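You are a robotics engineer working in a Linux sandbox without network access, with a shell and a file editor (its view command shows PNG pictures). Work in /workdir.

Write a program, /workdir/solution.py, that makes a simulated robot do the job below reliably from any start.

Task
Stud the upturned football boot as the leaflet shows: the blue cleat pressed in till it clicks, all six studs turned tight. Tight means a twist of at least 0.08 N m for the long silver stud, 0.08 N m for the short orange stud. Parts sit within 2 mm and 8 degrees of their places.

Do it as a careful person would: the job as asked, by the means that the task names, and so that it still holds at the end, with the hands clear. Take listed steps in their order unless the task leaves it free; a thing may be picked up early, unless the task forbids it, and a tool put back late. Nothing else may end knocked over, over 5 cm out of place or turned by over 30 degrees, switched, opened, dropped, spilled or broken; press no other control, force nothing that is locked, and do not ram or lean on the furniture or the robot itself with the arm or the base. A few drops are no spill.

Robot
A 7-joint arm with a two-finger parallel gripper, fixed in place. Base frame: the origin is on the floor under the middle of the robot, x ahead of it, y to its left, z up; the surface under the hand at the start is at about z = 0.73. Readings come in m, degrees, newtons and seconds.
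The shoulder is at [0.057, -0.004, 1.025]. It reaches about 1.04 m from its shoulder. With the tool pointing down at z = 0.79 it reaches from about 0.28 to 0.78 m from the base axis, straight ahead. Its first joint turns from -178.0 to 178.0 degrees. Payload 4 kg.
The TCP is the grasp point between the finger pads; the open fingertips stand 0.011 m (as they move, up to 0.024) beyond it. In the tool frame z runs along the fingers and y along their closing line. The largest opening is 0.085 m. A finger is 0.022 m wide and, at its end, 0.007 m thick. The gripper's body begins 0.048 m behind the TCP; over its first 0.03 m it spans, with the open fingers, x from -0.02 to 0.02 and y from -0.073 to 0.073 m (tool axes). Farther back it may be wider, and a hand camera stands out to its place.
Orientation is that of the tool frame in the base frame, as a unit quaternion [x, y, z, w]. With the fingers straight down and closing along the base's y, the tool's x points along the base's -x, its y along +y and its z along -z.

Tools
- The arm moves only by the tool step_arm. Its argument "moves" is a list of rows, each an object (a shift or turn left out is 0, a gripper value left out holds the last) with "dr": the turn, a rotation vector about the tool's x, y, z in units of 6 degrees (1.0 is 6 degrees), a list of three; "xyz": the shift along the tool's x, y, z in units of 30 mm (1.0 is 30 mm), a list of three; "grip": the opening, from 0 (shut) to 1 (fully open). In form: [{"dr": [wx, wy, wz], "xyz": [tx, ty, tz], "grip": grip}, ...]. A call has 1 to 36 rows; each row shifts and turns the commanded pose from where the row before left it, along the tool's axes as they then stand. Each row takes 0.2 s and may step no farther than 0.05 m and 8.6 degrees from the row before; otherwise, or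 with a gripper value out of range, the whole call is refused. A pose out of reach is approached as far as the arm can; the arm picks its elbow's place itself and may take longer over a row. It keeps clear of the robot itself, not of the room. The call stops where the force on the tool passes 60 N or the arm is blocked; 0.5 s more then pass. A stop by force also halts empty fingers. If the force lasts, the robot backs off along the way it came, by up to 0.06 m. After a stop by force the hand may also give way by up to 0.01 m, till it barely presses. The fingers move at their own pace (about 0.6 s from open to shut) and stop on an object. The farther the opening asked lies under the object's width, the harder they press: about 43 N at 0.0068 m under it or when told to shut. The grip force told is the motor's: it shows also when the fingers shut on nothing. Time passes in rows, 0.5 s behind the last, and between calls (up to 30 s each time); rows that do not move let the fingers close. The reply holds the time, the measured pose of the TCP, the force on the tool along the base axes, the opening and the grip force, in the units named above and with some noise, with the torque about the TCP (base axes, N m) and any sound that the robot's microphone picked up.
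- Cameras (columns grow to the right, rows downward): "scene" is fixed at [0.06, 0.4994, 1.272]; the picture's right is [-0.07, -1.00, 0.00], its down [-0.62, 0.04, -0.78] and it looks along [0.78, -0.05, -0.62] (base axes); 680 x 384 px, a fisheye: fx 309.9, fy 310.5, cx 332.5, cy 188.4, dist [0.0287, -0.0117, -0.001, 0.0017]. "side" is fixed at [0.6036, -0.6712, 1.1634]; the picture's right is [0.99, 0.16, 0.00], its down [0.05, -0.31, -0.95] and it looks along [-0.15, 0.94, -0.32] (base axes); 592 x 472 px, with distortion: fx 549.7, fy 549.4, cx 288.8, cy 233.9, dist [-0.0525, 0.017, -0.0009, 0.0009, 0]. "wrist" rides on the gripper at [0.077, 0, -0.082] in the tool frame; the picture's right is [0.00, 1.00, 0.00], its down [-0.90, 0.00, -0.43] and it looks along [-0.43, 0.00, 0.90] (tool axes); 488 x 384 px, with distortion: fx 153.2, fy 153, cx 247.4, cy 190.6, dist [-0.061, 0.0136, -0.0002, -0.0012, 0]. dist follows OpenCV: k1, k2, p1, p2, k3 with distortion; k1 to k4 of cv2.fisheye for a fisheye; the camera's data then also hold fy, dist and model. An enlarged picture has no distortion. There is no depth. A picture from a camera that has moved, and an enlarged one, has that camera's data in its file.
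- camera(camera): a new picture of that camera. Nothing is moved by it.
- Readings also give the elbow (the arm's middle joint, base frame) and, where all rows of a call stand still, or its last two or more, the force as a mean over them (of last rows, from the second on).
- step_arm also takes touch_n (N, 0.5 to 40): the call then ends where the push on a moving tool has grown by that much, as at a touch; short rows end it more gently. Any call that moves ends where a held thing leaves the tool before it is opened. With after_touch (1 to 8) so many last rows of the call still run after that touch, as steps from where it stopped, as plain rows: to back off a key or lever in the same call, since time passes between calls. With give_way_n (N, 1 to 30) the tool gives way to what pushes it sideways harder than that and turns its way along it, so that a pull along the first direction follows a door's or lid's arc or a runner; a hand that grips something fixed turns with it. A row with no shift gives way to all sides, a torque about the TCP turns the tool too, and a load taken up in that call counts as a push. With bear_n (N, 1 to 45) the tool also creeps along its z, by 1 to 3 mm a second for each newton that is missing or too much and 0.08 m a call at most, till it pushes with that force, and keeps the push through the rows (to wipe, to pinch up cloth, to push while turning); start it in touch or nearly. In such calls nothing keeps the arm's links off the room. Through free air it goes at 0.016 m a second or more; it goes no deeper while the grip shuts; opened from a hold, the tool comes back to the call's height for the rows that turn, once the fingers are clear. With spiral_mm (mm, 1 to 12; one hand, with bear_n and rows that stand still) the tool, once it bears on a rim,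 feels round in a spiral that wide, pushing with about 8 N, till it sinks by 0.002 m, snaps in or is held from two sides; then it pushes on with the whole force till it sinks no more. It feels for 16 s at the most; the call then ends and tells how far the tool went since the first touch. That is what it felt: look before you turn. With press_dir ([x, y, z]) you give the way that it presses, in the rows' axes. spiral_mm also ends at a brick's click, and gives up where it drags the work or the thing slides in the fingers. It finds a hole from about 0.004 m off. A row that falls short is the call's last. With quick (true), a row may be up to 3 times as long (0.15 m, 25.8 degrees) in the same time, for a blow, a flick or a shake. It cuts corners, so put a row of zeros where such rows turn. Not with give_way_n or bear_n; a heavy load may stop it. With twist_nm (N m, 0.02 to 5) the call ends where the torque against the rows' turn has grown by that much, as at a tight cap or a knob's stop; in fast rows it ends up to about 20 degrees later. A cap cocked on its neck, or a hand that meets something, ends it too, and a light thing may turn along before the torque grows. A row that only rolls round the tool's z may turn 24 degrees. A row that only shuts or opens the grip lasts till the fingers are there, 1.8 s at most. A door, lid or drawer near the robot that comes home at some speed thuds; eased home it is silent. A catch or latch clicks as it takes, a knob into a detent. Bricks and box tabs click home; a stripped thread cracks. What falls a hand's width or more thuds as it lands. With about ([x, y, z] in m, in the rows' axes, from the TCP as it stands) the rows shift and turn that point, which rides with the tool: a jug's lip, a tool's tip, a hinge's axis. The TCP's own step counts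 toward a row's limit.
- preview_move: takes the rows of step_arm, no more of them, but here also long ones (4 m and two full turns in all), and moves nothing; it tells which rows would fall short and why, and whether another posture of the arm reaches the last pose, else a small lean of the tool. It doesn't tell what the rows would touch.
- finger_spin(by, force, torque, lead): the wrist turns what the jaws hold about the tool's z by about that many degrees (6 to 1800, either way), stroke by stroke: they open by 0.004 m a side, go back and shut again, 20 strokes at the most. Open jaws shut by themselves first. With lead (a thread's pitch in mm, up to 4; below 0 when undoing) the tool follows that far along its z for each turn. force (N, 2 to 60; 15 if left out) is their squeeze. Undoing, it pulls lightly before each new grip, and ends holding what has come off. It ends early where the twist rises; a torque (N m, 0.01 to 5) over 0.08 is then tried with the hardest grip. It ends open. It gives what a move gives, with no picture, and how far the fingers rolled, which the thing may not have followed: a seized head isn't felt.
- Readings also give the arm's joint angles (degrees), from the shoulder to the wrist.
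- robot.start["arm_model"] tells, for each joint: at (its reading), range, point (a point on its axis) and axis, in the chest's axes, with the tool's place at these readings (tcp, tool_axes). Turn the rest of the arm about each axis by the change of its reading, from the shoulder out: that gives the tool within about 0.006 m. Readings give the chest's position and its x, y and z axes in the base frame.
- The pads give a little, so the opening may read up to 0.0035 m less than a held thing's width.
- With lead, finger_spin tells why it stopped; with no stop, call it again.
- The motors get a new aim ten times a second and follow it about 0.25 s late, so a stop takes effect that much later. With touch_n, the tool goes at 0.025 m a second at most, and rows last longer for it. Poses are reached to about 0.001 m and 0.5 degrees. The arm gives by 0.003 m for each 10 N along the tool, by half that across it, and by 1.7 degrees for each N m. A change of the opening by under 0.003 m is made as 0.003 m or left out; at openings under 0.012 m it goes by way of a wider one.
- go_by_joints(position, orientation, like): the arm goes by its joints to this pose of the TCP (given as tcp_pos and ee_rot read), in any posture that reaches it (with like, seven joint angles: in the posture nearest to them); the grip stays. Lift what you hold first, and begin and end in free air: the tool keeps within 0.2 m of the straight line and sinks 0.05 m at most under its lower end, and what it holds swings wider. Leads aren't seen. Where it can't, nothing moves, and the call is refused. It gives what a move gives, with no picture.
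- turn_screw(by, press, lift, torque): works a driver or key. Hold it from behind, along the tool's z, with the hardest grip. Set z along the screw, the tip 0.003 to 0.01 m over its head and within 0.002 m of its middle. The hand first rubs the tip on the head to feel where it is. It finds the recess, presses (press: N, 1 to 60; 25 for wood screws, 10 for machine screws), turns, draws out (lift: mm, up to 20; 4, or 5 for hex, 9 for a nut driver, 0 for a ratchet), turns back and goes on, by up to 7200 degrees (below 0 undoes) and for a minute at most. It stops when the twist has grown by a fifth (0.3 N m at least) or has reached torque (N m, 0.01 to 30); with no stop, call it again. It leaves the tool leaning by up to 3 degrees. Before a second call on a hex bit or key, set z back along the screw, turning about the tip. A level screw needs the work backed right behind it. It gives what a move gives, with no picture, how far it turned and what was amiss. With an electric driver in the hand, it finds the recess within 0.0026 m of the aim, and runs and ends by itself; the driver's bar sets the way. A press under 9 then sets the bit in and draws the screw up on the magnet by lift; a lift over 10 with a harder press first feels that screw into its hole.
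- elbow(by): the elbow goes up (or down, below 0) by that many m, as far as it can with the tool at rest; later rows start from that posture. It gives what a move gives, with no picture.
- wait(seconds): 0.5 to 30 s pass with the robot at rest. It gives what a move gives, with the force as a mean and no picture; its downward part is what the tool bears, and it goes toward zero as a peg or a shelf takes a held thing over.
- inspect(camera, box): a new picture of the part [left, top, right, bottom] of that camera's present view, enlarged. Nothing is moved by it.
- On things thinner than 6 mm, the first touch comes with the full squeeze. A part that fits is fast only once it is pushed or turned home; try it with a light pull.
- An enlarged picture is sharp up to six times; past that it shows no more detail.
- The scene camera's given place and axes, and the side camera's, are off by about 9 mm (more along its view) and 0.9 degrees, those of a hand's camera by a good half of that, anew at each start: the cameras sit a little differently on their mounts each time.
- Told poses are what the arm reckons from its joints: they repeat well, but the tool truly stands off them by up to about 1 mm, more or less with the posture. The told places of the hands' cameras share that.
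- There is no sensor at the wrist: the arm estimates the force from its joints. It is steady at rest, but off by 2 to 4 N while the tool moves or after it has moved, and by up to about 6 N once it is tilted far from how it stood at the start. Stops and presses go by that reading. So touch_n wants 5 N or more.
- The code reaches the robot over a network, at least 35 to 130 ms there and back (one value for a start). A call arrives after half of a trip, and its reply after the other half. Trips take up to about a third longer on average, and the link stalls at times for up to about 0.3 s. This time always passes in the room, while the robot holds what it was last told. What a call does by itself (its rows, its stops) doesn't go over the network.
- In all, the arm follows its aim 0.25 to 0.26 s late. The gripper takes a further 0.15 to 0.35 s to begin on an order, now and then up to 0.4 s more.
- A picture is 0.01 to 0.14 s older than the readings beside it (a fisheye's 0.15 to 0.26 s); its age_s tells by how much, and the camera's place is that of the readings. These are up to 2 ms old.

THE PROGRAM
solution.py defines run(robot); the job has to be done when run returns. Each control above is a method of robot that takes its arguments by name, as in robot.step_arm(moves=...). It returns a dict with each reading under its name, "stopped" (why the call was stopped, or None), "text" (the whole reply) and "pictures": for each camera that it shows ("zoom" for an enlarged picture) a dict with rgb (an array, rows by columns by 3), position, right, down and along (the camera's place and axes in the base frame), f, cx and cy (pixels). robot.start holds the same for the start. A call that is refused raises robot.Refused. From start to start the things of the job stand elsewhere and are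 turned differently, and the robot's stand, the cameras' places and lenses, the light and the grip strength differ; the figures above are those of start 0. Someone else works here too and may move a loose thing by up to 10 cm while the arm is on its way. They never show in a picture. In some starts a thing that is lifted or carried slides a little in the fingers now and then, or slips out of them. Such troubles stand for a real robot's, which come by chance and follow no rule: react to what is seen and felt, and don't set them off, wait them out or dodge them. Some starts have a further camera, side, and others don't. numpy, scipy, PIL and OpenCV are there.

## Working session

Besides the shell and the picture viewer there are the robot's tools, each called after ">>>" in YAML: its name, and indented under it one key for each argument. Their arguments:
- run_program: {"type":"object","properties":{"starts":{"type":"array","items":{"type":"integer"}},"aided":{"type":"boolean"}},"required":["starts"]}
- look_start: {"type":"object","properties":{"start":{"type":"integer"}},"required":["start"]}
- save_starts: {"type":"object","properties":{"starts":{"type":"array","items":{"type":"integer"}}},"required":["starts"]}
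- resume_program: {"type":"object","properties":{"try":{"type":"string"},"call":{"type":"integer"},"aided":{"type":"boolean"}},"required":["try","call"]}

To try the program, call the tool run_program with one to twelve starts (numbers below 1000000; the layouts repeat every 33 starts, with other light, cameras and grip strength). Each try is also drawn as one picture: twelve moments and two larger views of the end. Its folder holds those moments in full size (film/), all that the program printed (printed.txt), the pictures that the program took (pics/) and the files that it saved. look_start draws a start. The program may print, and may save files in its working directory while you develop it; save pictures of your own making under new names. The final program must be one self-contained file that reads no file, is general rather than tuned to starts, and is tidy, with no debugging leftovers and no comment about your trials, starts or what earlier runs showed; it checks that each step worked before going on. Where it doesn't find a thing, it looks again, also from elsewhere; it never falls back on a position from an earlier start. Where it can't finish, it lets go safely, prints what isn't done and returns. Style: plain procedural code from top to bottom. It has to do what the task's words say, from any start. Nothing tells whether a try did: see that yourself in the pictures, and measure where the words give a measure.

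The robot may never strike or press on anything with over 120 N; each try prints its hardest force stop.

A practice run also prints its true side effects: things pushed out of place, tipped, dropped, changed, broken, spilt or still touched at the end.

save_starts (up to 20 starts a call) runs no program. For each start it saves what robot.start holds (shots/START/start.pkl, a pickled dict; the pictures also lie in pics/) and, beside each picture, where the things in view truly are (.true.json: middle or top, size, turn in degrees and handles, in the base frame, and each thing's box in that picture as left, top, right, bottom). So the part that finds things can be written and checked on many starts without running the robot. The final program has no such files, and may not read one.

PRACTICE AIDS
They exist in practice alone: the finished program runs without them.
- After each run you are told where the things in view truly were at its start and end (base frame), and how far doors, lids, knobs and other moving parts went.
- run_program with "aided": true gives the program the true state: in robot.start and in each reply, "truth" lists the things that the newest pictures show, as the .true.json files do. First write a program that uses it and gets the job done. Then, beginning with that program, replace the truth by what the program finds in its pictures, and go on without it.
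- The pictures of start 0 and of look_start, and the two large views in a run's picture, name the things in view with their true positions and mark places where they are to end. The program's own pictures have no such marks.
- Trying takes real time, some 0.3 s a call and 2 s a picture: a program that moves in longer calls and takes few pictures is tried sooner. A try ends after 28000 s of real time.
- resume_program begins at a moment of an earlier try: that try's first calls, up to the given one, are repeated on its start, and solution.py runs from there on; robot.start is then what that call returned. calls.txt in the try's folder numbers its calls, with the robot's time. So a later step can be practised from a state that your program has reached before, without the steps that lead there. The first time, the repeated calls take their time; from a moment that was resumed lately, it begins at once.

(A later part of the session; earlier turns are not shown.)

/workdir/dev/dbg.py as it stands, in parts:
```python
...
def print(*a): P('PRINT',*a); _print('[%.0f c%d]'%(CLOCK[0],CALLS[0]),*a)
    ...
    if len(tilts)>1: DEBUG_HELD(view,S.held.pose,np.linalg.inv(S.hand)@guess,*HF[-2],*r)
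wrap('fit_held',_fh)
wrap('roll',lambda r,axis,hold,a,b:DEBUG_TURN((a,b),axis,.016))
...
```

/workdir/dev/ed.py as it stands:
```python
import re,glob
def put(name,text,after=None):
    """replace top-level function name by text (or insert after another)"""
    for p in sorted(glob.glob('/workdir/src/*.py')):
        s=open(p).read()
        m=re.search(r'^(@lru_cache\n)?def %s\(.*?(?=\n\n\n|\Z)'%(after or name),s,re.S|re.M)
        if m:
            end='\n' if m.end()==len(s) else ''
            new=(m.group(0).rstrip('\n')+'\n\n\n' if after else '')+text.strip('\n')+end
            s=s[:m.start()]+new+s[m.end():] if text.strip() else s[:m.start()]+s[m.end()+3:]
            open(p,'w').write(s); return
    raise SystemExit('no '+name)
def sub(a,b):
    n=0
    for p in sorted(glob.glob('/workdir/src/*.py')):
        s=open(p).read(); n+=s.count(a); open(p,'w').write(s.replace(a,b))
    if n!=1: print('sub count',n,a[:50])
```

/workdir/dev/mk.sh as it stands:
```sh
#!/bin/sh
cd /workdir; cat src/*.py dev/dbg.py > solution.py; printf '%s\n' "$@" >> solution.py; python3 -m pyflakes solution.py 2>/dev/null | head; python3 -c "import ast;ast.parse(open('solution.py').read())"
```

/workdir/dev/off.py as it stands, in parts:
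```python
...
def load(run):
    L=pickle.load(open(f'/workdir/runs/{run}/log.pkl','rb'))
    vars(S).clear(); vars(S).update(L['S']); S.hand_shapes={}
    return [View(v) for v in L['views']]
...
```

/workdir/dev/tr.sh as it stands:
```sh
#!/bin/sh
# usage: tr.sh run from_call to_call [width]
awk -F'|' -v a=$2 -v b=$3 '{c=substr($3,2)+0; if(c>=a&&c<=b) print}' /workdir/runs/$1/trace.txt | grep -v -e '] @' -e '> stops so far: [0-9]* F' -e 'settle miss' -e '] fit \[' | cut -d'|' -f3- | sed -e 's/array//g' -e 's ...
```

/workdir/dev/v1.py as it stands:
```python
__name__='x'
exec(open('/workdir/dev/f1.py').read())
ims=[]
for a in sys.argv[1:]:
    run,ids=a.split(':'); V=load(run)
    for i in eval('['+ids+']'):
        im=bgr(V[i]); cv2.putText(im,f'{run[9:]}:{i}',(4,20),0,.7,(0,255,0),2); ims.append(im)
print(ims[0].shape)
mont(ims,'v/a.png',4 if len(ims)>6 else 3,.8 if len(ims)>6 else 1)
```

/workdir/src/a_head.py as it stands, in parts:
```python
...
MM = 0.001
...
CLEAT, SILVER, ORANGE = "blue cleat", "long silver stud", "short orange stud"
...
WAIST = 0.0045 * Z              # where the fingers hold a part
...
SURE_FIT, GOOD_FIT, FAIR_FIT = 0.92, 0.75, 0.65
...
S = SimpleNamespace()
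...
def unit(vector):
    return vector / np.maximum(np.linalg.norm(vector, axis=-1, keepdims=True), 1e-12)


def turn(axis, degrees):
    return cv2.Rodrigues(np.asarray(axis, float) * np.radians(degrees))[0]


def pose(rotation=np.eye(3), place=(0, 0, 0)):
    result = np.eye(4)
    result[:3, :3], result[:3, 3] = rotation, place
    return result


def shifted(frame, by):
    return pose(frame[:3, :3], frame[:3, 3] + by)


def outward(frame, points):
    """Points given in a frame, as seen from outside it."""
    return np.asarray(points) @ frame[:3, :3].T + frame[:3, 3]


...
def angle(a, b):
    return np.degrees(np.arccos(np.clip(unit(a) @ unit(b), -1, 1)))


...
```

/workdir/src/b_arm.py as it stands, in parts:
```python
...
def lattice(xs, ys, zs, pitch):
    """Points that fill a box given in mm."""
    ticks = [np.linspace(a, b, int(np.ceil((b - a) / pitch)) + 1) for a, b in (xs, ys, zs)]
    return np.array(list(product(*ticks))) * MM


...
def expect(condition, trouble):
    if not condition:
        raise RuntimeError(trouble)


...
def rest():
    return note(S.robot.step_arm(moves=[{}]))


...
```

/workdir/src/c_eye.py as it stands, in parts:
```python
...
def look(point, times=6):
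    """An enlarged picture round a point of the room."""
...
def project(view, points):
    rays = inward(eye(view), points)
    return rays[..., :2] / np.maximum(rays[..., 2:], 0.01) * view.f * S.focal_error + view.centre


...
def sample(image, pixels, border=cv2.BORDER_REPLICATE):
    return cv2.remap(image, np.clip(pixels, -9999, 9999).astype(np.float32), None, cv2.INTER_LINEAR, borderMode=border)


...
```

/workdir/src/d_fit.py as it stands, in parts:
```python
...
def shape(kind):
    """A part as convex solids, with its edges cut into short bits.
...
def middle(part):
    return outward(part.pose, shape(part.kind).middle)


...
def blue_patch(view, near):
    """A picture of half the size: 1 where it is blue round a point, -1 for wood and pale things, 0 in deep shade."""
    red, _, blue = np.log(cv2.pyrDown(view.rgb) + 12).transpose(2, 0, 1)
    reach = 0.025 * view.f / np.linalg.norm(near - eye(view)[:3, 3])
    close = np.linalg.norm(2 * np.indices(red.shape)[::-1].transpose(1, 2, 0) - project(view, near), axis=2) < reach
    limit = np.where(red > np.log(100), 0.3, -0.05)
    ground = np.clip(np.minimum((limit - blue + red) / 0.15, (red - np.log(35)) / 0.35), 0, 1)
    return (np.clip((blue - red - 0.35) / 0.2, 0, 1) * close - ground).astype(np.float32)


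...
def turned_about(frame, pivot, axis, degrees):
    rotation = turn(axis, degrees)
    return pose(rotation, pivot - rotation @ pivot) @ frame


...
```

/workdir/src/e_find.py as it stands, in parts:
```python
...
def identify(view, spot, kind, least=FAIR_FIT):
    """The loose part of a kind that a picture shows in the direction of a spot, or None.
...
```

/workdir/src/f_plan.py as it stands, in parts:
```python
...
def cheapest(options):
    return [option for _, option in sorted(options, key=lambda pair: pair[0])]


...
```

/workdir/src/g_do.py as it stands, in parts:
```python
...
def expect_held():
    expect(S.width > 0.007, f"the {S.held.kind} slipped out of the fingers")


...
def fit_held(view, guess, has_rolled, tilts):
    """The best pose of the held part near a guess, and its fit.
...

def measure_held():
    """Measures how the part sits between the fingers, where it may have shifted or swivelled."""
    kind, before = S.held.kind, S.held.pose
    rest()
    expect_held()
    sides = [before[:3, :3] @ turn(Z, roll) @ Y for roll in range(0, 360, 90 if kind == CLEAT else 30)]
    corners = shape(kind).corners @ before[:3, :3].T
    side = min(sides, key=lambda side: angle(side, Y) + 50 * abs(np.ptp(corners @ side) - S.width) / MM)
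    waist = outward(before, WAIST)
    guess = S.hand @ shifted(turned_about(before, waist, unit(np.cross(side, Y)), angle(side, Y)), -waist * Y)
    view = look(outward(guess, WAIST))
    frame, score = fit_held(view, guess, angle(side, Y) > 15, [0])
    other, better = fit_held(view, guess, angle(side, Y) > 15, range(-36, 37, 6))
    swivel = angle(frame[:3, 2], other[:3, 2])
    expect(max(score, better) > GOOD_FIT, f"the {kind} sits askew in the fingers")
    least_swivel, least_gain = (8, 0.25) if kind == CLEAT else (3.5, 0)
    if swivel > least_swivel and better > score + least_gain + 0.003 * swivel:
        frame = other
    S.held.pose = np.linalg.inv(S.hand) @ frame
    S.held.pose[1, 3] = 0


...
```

>>> run_program:
  starts: [152,154,155,156]
  aided: true

```text
start 152: the program ran to its end; ended at 957 s after 606 calls; force stops 0; side effects: none; picture: runs/055_start152/film.png
truly, at the start (base frame, m): blue centre cleat middle [0.528, 0.038, 0.736], turned -164.0 degrees; long silver stud middle [0.358, 0.148, 0.738], turned -112.0 degrees; long silver stud middle [0.471, 0.133, 0.738], turned 29.0 degrees; short orange stud middle [0.582, 0.022, 0.738], turned 84.0 degrees; short orange stud middle [0.638, -0.212, 0.738], turned 134.0 degrees; short orange stud middle [0.608, -0.082, 0.738], turned -27.0 degrees; short orange stud middle [0.699, -0.134, 0.738], turned -35.0 degrees; boot leaflet middle [0.341, 0.361, 0.863], turned -48.0 degrees; yellow sneaker middle [0.043, 0.608, 1.038], turned -135.0 degrees
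truly, at the end (base frame, m): blue centre cleat middle [0.656, 0.043, 0.866], turned 135.0 degrees; long silver stud middle [0.565, 0.166, 0.874], turned -115.0 degrees; long silver stud middle [0.534, 0.135, 0.874], turned 105.0 degrees; short orange stud middle [0.582, 0.022, 0.738], turned 84.0 degrees; short orange stud middle [0.655, 0.087, 0.872], turned -5.0 degrees; short orange stud middle [0.608, -0.082, 0.738], turned -27.0 degrees; short orange stud middle [0.699, -0.134, 0.738], turned -35.0 degrees; black heel tip middle [0.736, -0.197, 0.745], turned 45.0 degrees; black heel tip middle [0.783, -0.151, 0.745], turned 45.0 degrees
[314 c211] Setback: test release.
[758 c497] Setback: test release.
[956 c606] Not done, still to be fitted: short orange stud, short orange stud, short orange stud.
end t=956 real=792 calls=606 views=193 fitted=4

start 154: the program ran to its end; ended at 926 s after 545 calls; force stops 0; side effects: none; picture: runs/055_start154/film.png
truly, at the start (base frame, m): blue centre cleat middle [0.42, 0.117, 0.736], turned 174.0 degrees; long silver stud middle [0.583, 0.052, 0.738], turned -42.0 degrees; long silver stud middle [0.454, 0.023, 0.738], turned -40.0 degrees; short orange stud middle [0.54, -0.041, 0.738], turned -129.0 degrees; short orange stud middle [0.533, 0.063, 0.738], turned 138.0 degrees; short orange stud middle [0.688, -0.196, 0.738], turned 121.0 degrees; short orange stud middle [0.642, -0.015, 0.738], turned 118.0 degrees; boot leaflet middle [0.416, 0.369, 0.863], turned -48.0 degrees
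truly, at the end (base frame, m): blue centre cleat middle [0.726, 0.043, 0.866], turned 135.0 degrees; long silver stud middle [0.605, 0.135, 0.874], turned 105.0 degrees; long silver stud middle [0.636, 0.166, 0.874], turned -55.0 degrees; short orange stud middle [0.54, -0.041, 0.738], turned -129.0 degrees; short orange stud middle [0.533, 0.063, 0.738], turned 138.0 degrees; short orange stud middle [0.726, 0.087, 0.872], turned 0.0 degrees; short orange stud middle [0.642, -0.015, 0.738], turned 118.0 degrees; black heel tip middle [0.807, -0.197, 0.745], turned 45.0 degrees; black heel tip middle [0.853, -0.151, 0.745], turned 45.0 degrees; worn heel tip middle [0.898, -0.273, 0.87], turned 45.0 degrees
[267 c182] Setback: test release.
[707 c430] Setback: test release.
[926 c545] Not done, still to be fitted: short orange stud, short orange stud, short orange stud.
end t=926 real=756 calls=545 views=150 fitted=4

start 155: the program ran to its end; ended at 575 s after 342 calls; force stops 0; side effects: fb cleat on the floor; picture: runs/055_start155/film.png
truly, at the start (base frame, m): blue centre cleat middle [0.642, -0.083, 0.736], turned 127.0 degrees; long silver stud middle [0.437, 0.163, 0.738], turned -20.0 degrees; long silver stud middle [0.334, 0.135, 0.738], turned 111.0 degrees; short orange stud middle [0.447, 0.11, 0.738], turned -153.0 degrees; short orange stud middle [0.58, -0.176, 0.738], turned 110.0 degrees; short orange stud middle [0.593, -0.056, 0.738], turned 52.0 degrees; short orange stud middle [0.526, -0.103, 0.738], turned 171.0 degrees; boot leaflet middle [0.297, 0.383, 0.863], turned -46.0 degrees
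truly, at the end (base frame, m): blue centre cleat middle [0.372, -0.554, 0.006], turned -44.0 degrees; long silver stud middle [0.437, 0.163, 0.738], turned -20.0 degrees; long silver stud middle [0.334, 0.135, 0.738], turned 111.0 degrees; short orange stud middle [0.447, 0.11, 0.738], turned -153.0 degrees; short orange stud middle [0.58, -0.176, 0.738], turned 110.0 degrees; short orange stud middle [0.593, -0.056, 0.738], turned 52.0 degrees; short orange stud middle [0.526, -0.103, 0.738], turned 171.0 degrees; black heel tip middle [0.701, -0.162, 0.745], turned 45.0 degrees; black heel tip middle [0.747, -0.115, 0.745], turned 45.0 degrees
[106 c84] Setback: the blue cleat sits askew in the fingers.
[224 c138] Setback: the arm was stopped on its way: the held thing left the tool; the commanded pose is now the measured one.
[326 c187] Setback: the blue cleat sits askew in the fingers.
[339 c191] Setback: the arm was stopped on its way: the held thing left the tool; the commanded pose is now the measured one.
[564 c336] Setback: no loose blue cleat was found.
[575 c342] Not done, still to be fitted: blue cleat, long silver stud, long silver stud, short orange stud, short orange stud, short orange stud, short orange stud.
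end t=575 real=828 calls=342 views=197 fitted=0

start 156: the program ran to its end; ended at 840 s after 512 calls; force stops 0; side effects: none; picture: runs/055_start156/film.png
truly, at the start (base frame, m): blue centre cleat middle [0.713, -0.02, 0.736], turned 157.0 degrees; long silver stud middle [0.446, 0.151, 0.738], turned -163.0 degrees; long silver stud middle [0.578, -0.023, 0.738], turned -118.0 degrees; short orange stud middle [0.705, -0.086, 0.75], turned 9.0 degrees; short orange stud middle [0.548, 0.142, 0.738], turned -100.0 degrees; short orange stud middle [0.595, 0.136, 0.738], turned -90.0 degrees; short orange stud middle [0.562, 0.177, 0.738], turned -176.0 degrees; boot leaflet middle [0.424, 0.369, 0.863], turned -42.0 degrees
truly, at the end (base frame, m): blue centre cleat middle [0.762, 0.078, 0.866], turned 133.0 degrees; long silver stud middle [0.64, 0.17, 0.874], turned 105.0 degrees; long silver stud middle [0.671, 0.201, 0.874], turned 65.0 degrees; short orange stud middle [0.761, 0.122, 0.872], turned 105.0 degrees; short orange stud middle [0.548, 0.142, 0.738], turned -100.0 degrees; short orange stud middle [0.595, 0.136, 0.738], turned -90.0 degrees; short orange stud middle [0.562, 0.177, 0.738], turned -176.0 degrees; black heel tip middle [0.842, -0.162, 0.745], turned 45.0 degrees; black heel tip middle [0.889, -0.115, 0.745], turned 45.0 degrees
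[309 c199] Setback: test release.
[652 c412] Setback: test release.
[840 c512] Not done, still to be fitted: short orange stud, short orange stud, short orange stud.
end t=840 real=730 calls=512 views=160 fitted=4
```

```bash
cd /workdir && cp dev/final_v1.txt solution.py; sh dev/tr.sh 055_start155 55 195 230 | grep -v "TRUE None\|identify orange\|identify silver" ; grep -h "lift" runs/055*/trace.txt | cut -c22-100 | head -30
```

```text
c68|v44] survey c(187.2,58.4,-10.2)t90b82/1.41 s(-132.0,87.6,-8.0)t90b24/1.01 o(209.3,-51.3,-8.0)t90b155/0.99 o(-87.2,56.5,-8.0)t90b-107/0.98 s(-184.7,-5.4,-8.0)t90b155/0.93 o(133.6,42.8,-8.0)t90b96/0.92 o(119.6,-37.8,-8.0)t90b-14
c68|v44] move take c(187.2,58.4,-10.2)t90b82/1.41 (82, -8, 0) False False
c72|v45] identify cleat [187. 58. -10.] c(187.6,58.1,-10.2)t90b82/1.18 TRUE ('centre', ([-0.2 , 0.24, -0.05]), 90)
c76|v45] pick None w20.7
c78|v46] held w20.7 prior [-12.03 0. -1.19] a82 fit [-12.41 -0.24 -1.52] a82 0.92 free [-12.52 -0.24 -1.44] a82 0.92 TRUE (([-12.36, 0.04, -1.49]), 90, 90)
c84|v47] held w20.7 prior [-12.41 0. -1.52] a82 fit [-13.89 -0.45 -1.31] a82 0.25 free [-14.05 -0.44 -1.07] a83 0.25 TRUE (([-14.91, -0.44, -0.1 ]), 0, 0)
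c84|v47] PRINT Setback: the blue cleat sits askew in the fingers.
c98|v48] leaflet [-178.72 37.8 -14.13]
c100|v50] identify cleat [175. 52. -8.] c(175.0,52.6,-10.2)t90b-69/1.43 TRUE ('centre', ([ 0.06, 1.23, -0.05]), 90)
c126|v70] survey c(175.0,52.6,-10.2)t90b-69/1.43 o(209.3,-51.4,-8.0)t90b154/1.02 s(-132.4,87.8,-8.0)t90b24/0.99 o(-87.6,56.6,-8.0)t90b-107/0.95 o(133.5,42.8,-8.0)t90b97/0.95 o(119.3,-37.8,-8.0)t90b-142/0.89 s(-185.2,-5.3,-8.0)t90b
c126|v70] move take c(175.0,52.6,-10.2)t90b-69/1.43 (-69, -8, 0) False False
c130|v71] identify cleat [175. 53. -10.] c(175.5,52.5,-10.2)t90b-68/1.28 TRUE ('centre', ([ 0.33, 0.8 , -0.05]), 90)
c134|v71] pick None w20.7
c136|v72] held w20.7 prior [-11.71 0. -1.59] a82 fit [-11.64 -0.15 -1.52] a82 0.87 free [-11.51 -0.15 -1.6 ] a84 0.96 TRUE (([-10.79, -0. , -1.87]), 90, 90)
c138|v72] > stopped: the held thing left the tool; the commanded pose is now the measured one F [0.5, 0.8, 0.3]
c138|v72] PRINT Setback: the arm was stopped on its way: the held thing left the tool; the commanded pose is now the measured one.
c146|v73] leaflet [-178.72 37.8 -14.13]
c165|v88] identify cleat [212. 65. -8.] c(212.3,64.9,-10.2)t90b67/1.38 TRUE ('centre', ([-0.85, 0.64, -0.05]), 90)
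c167|v90] identify cleat [120. -67. -8.] None TRUE ('orange', None, 90)
c170|v91] survey c(212.3,64.9,-10.2)t90b67/1.38 o(209.5,-51.9,-8.0)t90b154/1.07 s(-132.1,87.8,-8.0)t90b24/1.00 o(-87.3,56.6,-8.0)t90b-107/0.99 o(133.6,42.9,-8.0)t90b96/0.97 s(-184.9,-5.3,-8.0)t90b155/0.90 o(119.4,-37.8,-8.0)t90b-1
c170|v91] move take c(212.3,64.9,-10.2)t90b67/1.38 (68, -8, 0) False False
c175|v92] identify cleat [212. 65. -10.] c(212.6,65.2,-10.2)t90b66/1.19 TRUE ('centre', ([-0.47, 0.63, -0.05]), 90)
c179|v92] pick None w20.7
c181|v93] held w20.7 prior [-11.68 0. -1.44] a82 fit [-11.68 -0.23 -1.44] a82 0.76 free [-11.62 -0.23 -1.59] a82 0.76 TRUE (([-11.53, 0.06, -1.61]), 90, 90)
c187|v94] held w20.7 prior [-11.68 0. -1.44] a82 fit [-11.75 -0.24 -1.51] a82 0.20 free [-11.79 -0.24 -1.37] a82 0.20 TRUE (([-12.98, -0.29, -0.21]), 0, 0)
c187|v94] PRINT Setback: the blue cleat sits askew in the fingers.
c191|v94] > stopped: the held thing left the tool; the commanded pose is now the measured one F [-0.8, 1.7, 1.3]
c191|v94] PRINT Setback: the arm was stopped on its way: the held thing left the tool; the commanded pose is now the measured one.
c192|v94] > heard: thud, thud F [-0.8, 1.8, 1.3]
 lift True [0.5, 1.1, -0.2] [0.01 0.05 0.14]
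 lift True [0.3, 0.7, -0.1] [ 0.04 -0.2   0.4 ]
 lift True [-0.4, 3.0, -1.2] [-0.27  0.04  0.07]
lift True [-0.3, 0.3, -0.6] [-0.45 -0.15  0.29]
 lift True [-0.4, 1.0, -1.7] [-0.32  0.69  0.25]
 lift True [-0.7, 1.5, -1.3] [-0.34  0.02 -0.19]
lift True [0.4, 1.2, -0.3] [ 0.22  0.33 -0.04]
 lift True [2.5, -0.8, -0.3] [-0.19 -0.02 -0.11]
 lift True [3.5, -1.6, -1.3] [ 0.5   0.06 -0.36]
```

```bash
cd /workdir && grep -B2 "askew" runs/05[12]*/trace.txt | grep held | cut -c1-260; python3 dev/v1.py 055_start155:45,46,47,72,93,94
```

```text
runs/052_start144/trace.txt-[ 251| 219|c163|v69] held w18.5 prior [-4.04 -0.   -5.95] a90 fit [-3.96 -0.23 -5.89] a90 1.30 free [-4.04 -0.23 -5.95] a91 1.33 TRUE (array([-3.75, -0.07, -5.8 ]), 90, 90)
runs/052_start144/trace.txt-[ 267| 235|c169|v70] held w18.1 prior [-3.96  0.   -5.89] a90 fit [-5.56 -0.14 -5.89] a90 0.72 free [-5.78 -0.07 -6.1 ] a93 0.73 TRUE (array([-4.4 , -0.14, -8.57]), 4, 0)
runs/052_start150/trace.txt-[ 693| 721|c440|v120] held w18.5 prior [-6.27 -0.   -5.95] a90 fit [-6.34 -0.51 -6.01] a90 1.26 free [-6.34 -0.51 -5.96] a90 1.28 TRUE (array([-5.82, -0.21, -6.09]), 90, 90)
runs/052_start150/trace.txt-[ 714| 740|c447|v121] held w17.7 prior [-6.34  0.   -6.01] a90 fit [-6.34 -0.2  -6.01] a90 0.71 free [-6.34 -0.2  -5.96] a90 0.73 TRUE (array([-5.9 , -0.02, -6.82]), 1, 0)
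runs/052_start150/trace.txt-[ 875| 933|c556|v143] held w17.9 prior [-6.58 -0.   -5.86] a90 fit [-7.1  -0.29 -6.33] a90 0.63 free [-7.1  -0.3  -6.38] a90 0.64 TRUE (array([-6.49,  0.8 , -7.  ]), 90, 90)
(385, 488, 3)
```

View /workdir/v/a.png

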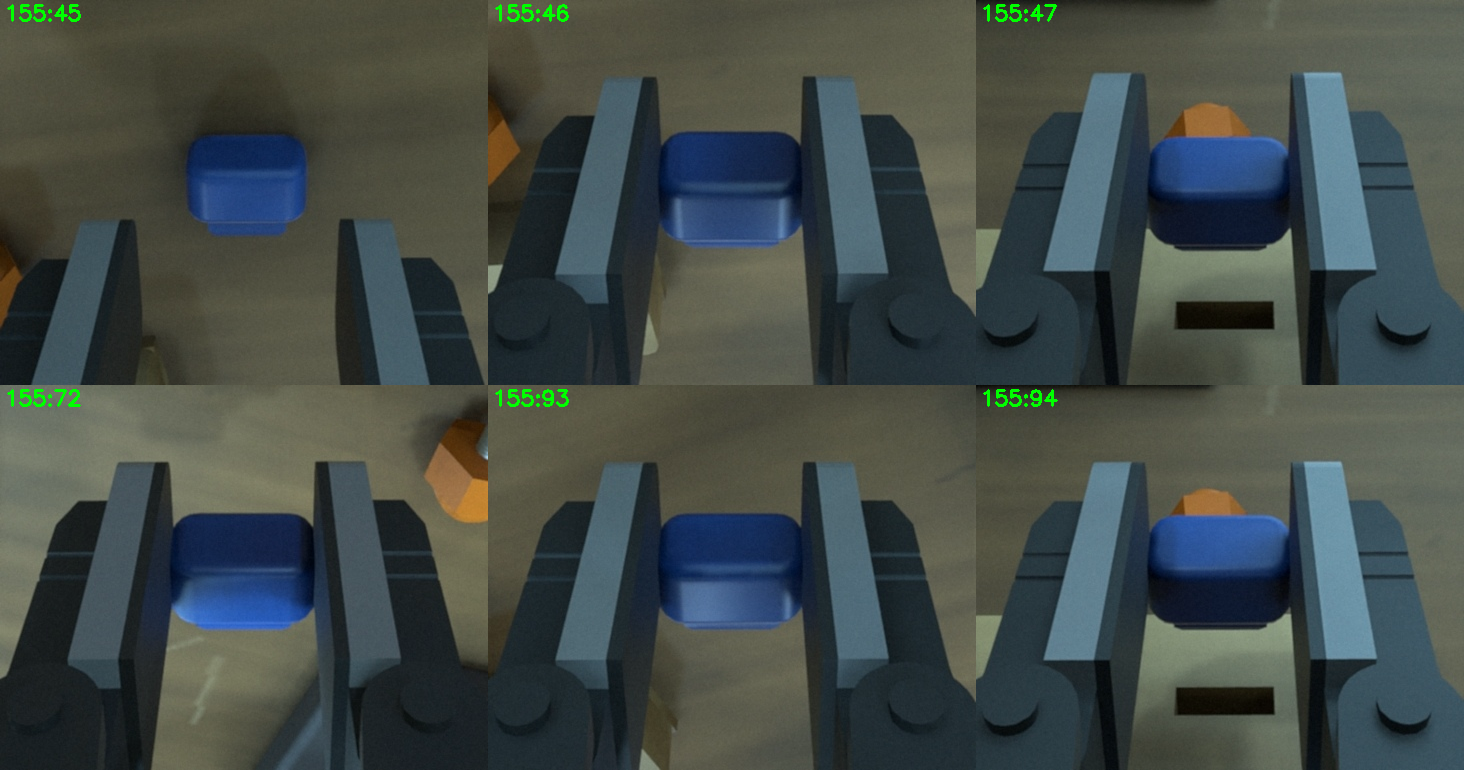

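```bash
cd /workdir && export OMP_NUM_THREADS=1 && ls runs/*/log.pkl | wc -l && cat > dev/h10.py <<'E'
__name__='x'
exec(open('/workdir/dev/f1.py').read())
from multiprocessing import Pool
cv2.setNumThreads(1)
def job(run):
    V=load(run); out=[]
    for v in V:
        if getattr(v,'tag','')=='held' and v.kind==CLEAT:
            r,g,b=np.log(cv2.pyrDown(v.rgb)+12).transpose(2,0,1)
            y=v.width/2/MM
            f=np.vstack([lattice((11,11),(s*(y+3),s*(y+3)),(-30,-3),1) for s in (1,-1)]+[lattice((7,7),(s*(y+11),s*(y+11)),(-30,-10),1) for s in (1,-1)])
            p=project(v,outward(v.hand,f))[None]/2
            m=(b-r>.6)&(b-g>.15); m=cv2.erode(cv2.morphologyEx(m.astype(np.uint8),cv2.MORPH_CLOSE,np.ones((9,9))),np.ones((3,3)))>0
            if m.sum()<50: continue
            out.append([np.percentile(sample(b-r,p),90),np.percentile(sample(b-g,p),90),np.percentile((b-r)[m],3),np.percentile((b-g)[m],3),np.percentile((b-g)[m],15)])
    o=np.array(out)
    return run,(np.r_[o[:,:2].max(0),o[:,2:].min(0)] if out else None)
job.__module__='__main__'
R=[r for r in Pool(2).map(job,[f.split('/')[-2] for f in sorted(glob.glob('/workdir/runs/0[2-5]*/log.pkl'))]) if r[1] is not None]
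for k,n in enumerate(['finger b-r','finger b-g','cleat b-r','cleat b-g 3','cleat b-g 15']):
    s=sorted(R,key=lambda r:r[1][k]*(1 if k>1 else -1)); print(n,[(r[0][9:],round(float(r[1][k]),2)) for r in s[:8]])
E
python3 dev/h10.py
```

```text
94
finger b-r [('119', 0.42), ('155', 0.42), ('147', 0.36), ('46', 0.33), ('125', 0.33), ('150', 0.32), ('138', 0.31), ('140', 0.3)]
finger b-g [('119', 0.17), ('147', 0.17), ('138', 0.13), ('18', 0.12), ('118', 0.12), ('152', 0.12), ('150', 0.12), ('120', 0.12)]
cleat b-r [('121', 0.34), ('134', 0.41), ('41', 0.41), ('150', 0.46), ('154', 0.46), ('154', 0.47), ('145', 0.48), ('116', 0.5)]
cleat b-g 3 [('121', 0.27), ('155', 0.28), ('135', 0.29), ('46', 0.29), ('133', 0.29), ('41', 0.29), ('137', 0.31), ('151', 0.31)]
cleat b-g 15 [('133', 0.32), ('155', 0.33), ('46', 0.33), ('137', 0.34), ('135', 0.34), ('41', 0.35), ('148', 0.35), ('146', 0.35)]
```

```bash
cd /workdir && export OMP_NUM_THREADS=1 && mkdir -p dev/old && cat src/*.py > dev/old/pre_blue.txt && python3 - <<'E'
exec(open('/workdir/dev/ed.py').read())
sub("    red, _, blue = np.log(cv2.pyrDown","    red, green, blue = np.log(cv2.pyrDown")
sub("    return (np.clip((blue - red - 0.35) / 0.2, 0, 1) * close - ground).astype(np.float32)",
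"    blueness = np.clip(np.minimum((blue - red - 0.35) / 0.2, (blue - green - 0.19) / 0.1), 0, 1)\n    return (blueness * close - ground).astype(np.float32)")
put('measure_held','''
def measure_held():
    """Measures how the part sits between the fingers, where it may have shifted, rolled or swivelled."""
    rest()
    expect_held()
    view, fits = look(outward(S.hand @ S.held.pose, WAIST)), []
    least_swivel, least_gain = (8, 0.25) if S.held.kind == CLEAT else (3.5, 0)
    for guess, has_rolled in held_guesses():
        frame, score = fit_held(view, guess, has_rolled, [0])
        other, better = fit_held(view, guess, has_rolled, range(-36, 37, 6))
        swivel = angle(frame[:3, 2], other[:3, 2])
        has_swivelled = swivel > least_swivel and better > score + least_gain + 0.003 * swivel
        fits.append((other if has_swivelled else frame, max(score, better)))
        if max(score, better) > SURE_FIT:
            break
    frame, score = max(fits, key=lambda fit: fit[1])
    expect(score > GOOD_FIT, f"the {S.held.kind} sits askew in the fingers")
    S.held.pose = np.linalg.inv(S.hand) @ frame
    S.held.pose[1, 3] = 0
''')
put('held_guesses','''
def held_guesses():
    """Poses of the held part that suit the opening, the likeliest first, each with whether it has rolled to get so."""
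    before, is_cleat = S.held.pose, S.held.kind == CLEAT
    corners, waist = shape(S.held.kind).corners @ before[:3, :3].T, outward(before, WAIST)
    options = []
    for roll in range(0, 360, 90 if is_cleat else 15):
        side = before[:3, :3] @ turn(Z, roll) @ Y
        guess = S.hand @ shifted(turned_about(before, waist, unit(np.cross(side, Y)), angle(side, Y)), -waist * Y)
        cost = angle(side, Y) + 50 * abs(np.ptp(corners @ side) - S.width) / MM
        options.append((cost, (guess, angle(side, Y) > 12)))
    return cheapest(options)[:1 if is_cleat else 3]
''',after='fit_held')
E
awk 'length>120' src/*.py
cat > dev/h11.py <<'E'
__name__='x'
exec(open('/workdir/dev/f1.py').read())
from multiprocessing import Pool
cv2.setNumThreads(1)
O={}; exec(open('/workdir/dev/old/pre_blue.txt').read(),O); O['S']=S
def job(run):
    V=load(run); out=[]
    for i,v in enumerate(V):
        if getattr(v,'tag','')=='held' and eval(sys.argv[1]):
            T=[t for t in v.truth if ('stud' in t['name'] or 'cleat' in t['name']) and np.linalg.norm(t['centre']-v.hand[:3,3])<.025]
            res=[]
            for G in (O,globals()):
                sc=[]; fh=G['fit_held']
                def w(*a): r=fh(*a); sc.append(r[1]); return r
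                G.update(rest=lambda:0,look=lambda *a:v,fit_held=w); S.hand,S.width=v.hand,v.width; S.held=SimpleNamespace(kind=v.kind,pose=v.before.copy())
                try: G['measure_held']()
                except RuntimeError: pass
                G['fit_held']=fh
                e=(outward(v.hand,middle(S.held))-T[0]['centre'])/MM if T else np.zeros(3)
                res+=[max(sc),np.hypot(*e[:2]),e[2]]
            out.append((run,i,v.kind,v.width/MM,*res))
    return out
job.__module__='__main__'
R=sum(Pool(2).map(job,[f.split('/')[-2] for f in sorted(glob.glob('/workdir/runs/0%s*/log.pkl'%sys.argv[2]))],1),[])
A=np.array([r[4:] for r in R]); print(len(A),'mean',np.abs(A).mean(0),'min',A.min(0),'max',A.max(0))
for r in R:
    if min(r[4],r[7])<.92 or abs(r[5]-r[8])>.5: print(r[:3],np.array(r[3:]))
E
timeout 570 python3 dev/h11.py "v.kind!=CLEAT and .0164<v.width<.01825" "[2-5]"
```

```text
59 mean [1.11 0.98 0.52 1.18 0.89 0.46] min [ 0.63  0.18 -1.55  0.94  0.18 -1.26] max [1.47 3.61 2.2  1.47 2.55 2.55]
('024_start36', 100, 'long silver stud') [17.9   0.89  1.22  0.13  0.99  0.79  0.44]
('024_start43', 101, 'long silver stud') [17.6   0.89  1.8   0.62  1.28  1.64  0.93]
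('048_start115', 197, 'short orange stud') [18.    0.81  1.32 -0.57  1.16  1.03 -0.27]
('049_start123', 204, 'short orange stud') [17.9   1.    0.98 -0.93  0.96  1.54  0.07]
('051_start135', 106, 'long silver stud') [17.9   0.84  1.22 -0.62  0.94  1.08 -0.54]
('051_start136', 181, 'short orange stud') [17.6   0.9   0.6  -1.55  1.31  1.42 -0.04]
('052_start134', 163, 'short orange stud') [17.6   0.81  1.15 -0.69  1.15  1.54 -0.38]
('052_start144', 70, 'long silver stud') [18.1   0.73  2.69  0.44  1.11  0.32  0.43]
('052_start144', 197, 'short orange stud') [17.2   0.75  3.61  0.23  1.18  0.93  0.22]
('052_start144', 203, 'short orange stud') [18.1   0.86  1.21 -1.19  1.14  0.41 -0.49]
('052_start150', 121, 'short orange stud') [17.7   0.73  0.81 -0.44  1.21  0.51 -0.44]
('052_start150', 143, 'short orange stud') [17.9   0.63  0.88 -1.14  1.01  0.81  0.16]
('053_start163', 188, 'short orange stud') [16.8   0.86  0.39  0.05  1.02  0.29  0.05]
('053_start163', 189, 'short orange stud') [16.8   0.86  0.38  0.1   1.01  0.42  0.02]
```

```bash
cd /workdir && export OMP_NUM_THREADS=1 && timeout 570 python3 dev/h11.py "v.kind==CLEAT" "[4-5]"
```

```text
155 mean [1.44 0.81 0.58 1.47 0.81 0.57] min [ 0.13  0.06 -4.56  0.96  0.06 -4.56] max [1.83 3.38 3.28 1.83 3.38 3.28]
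('049_start119', 47, 'blue cleat') [20.8   0.92  1.9  -0.27  1.37  1.9  -0.27]
('055_start155', 46, 'blue cleat') [20.7   0.87  0.06  0.03  1.07  0.06  0.03]
('055_start155', 47, 'blue cleat') [20.7   0.14  1.15  2.67  1.21  1.15  1.17]
('055_start155', 93, 'blue cleat') [20.7   0.69  0.16 -0.15  0.96  0.18 -0.15]
('055_start155', 94, 'blue cleat') [20.7   0.13  1.08  1.47  1.18  1.16  1.4 ]
```

```bash
cd /workdir && export OMP_NUM_THREADS=1 && cat > dev/f5.py <<'E'
__name__='x'
exec(open('/workdir/dev/f1.py').read())
from multiprocessing import Pool
cv2.setNumThreads(1)
def job(run):
    V=load(run); out=[]; S.setbacks=0; S.fitted=[]
    for i,v in enumerate(V):
        if getattr(v,'tag','')=='part' and v.kind==CLEAT and v.found is not None and len(out)<6:
            T=[t for t in v.truth if 'cleat' in t['name'] and np.linalg.norm(t['centre']-v.spot)<.025]
            if not T: continue
            p=identify(v,v.spot,CLEAT)
            out.append((run,i,v.found.score,np.linalg.norm(middle(v.found)-T[0]['centre'])/MM,p.score if p else 0,np.linalg.norm(middle(p)-T[0]['centre'])/MM if p else 99))
    return out
job.__module__='__main__'
R=sum(Pool(2).map(job,[f.split('/')[-2] for f in sorted(glob.glob('/workdir/runs/0[45]*/log.pkl'))],1),[])
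A=np.array([r[2:] for r in R]); print(len(A),'mean',np.abs(A).mean(0),'min',A.min(0),'max',A.max(0))
for r in R:
    if r[4]<.92 or r[5]>3: print(r[:2],np.array(r[2:]))
E
timeout 570 python3 dev/f5.py
```

```text
266 mean [1.38 1.01 1.33 1.11] min [0.92 0.12 1.08 0.14] max [1.81 6.6  1.75 6.6 ]
('049_start119', 48) [1.23 0.99 1.19 3.06]
('049_start121', 37) [1.3  1.56 1.26 3.1 ]
('052_start141', 40) [1.53 6.6  1.44 6.6 ]
('052_start141', 112) [1.47 3.09 1.42 3.39]
('052_start141', 122) [1.61 3.35 1.59 3.35]
('052_start141', 123) [1.53 3.1  1.51 3.1 ]
('054_start152', 77) [1.69 3.58 1.64 3.58]
```

```bash
cd /workdir && sh dev/mk.sh "ATTEMPTS=7" "short()"
```

```text
(no output)
```

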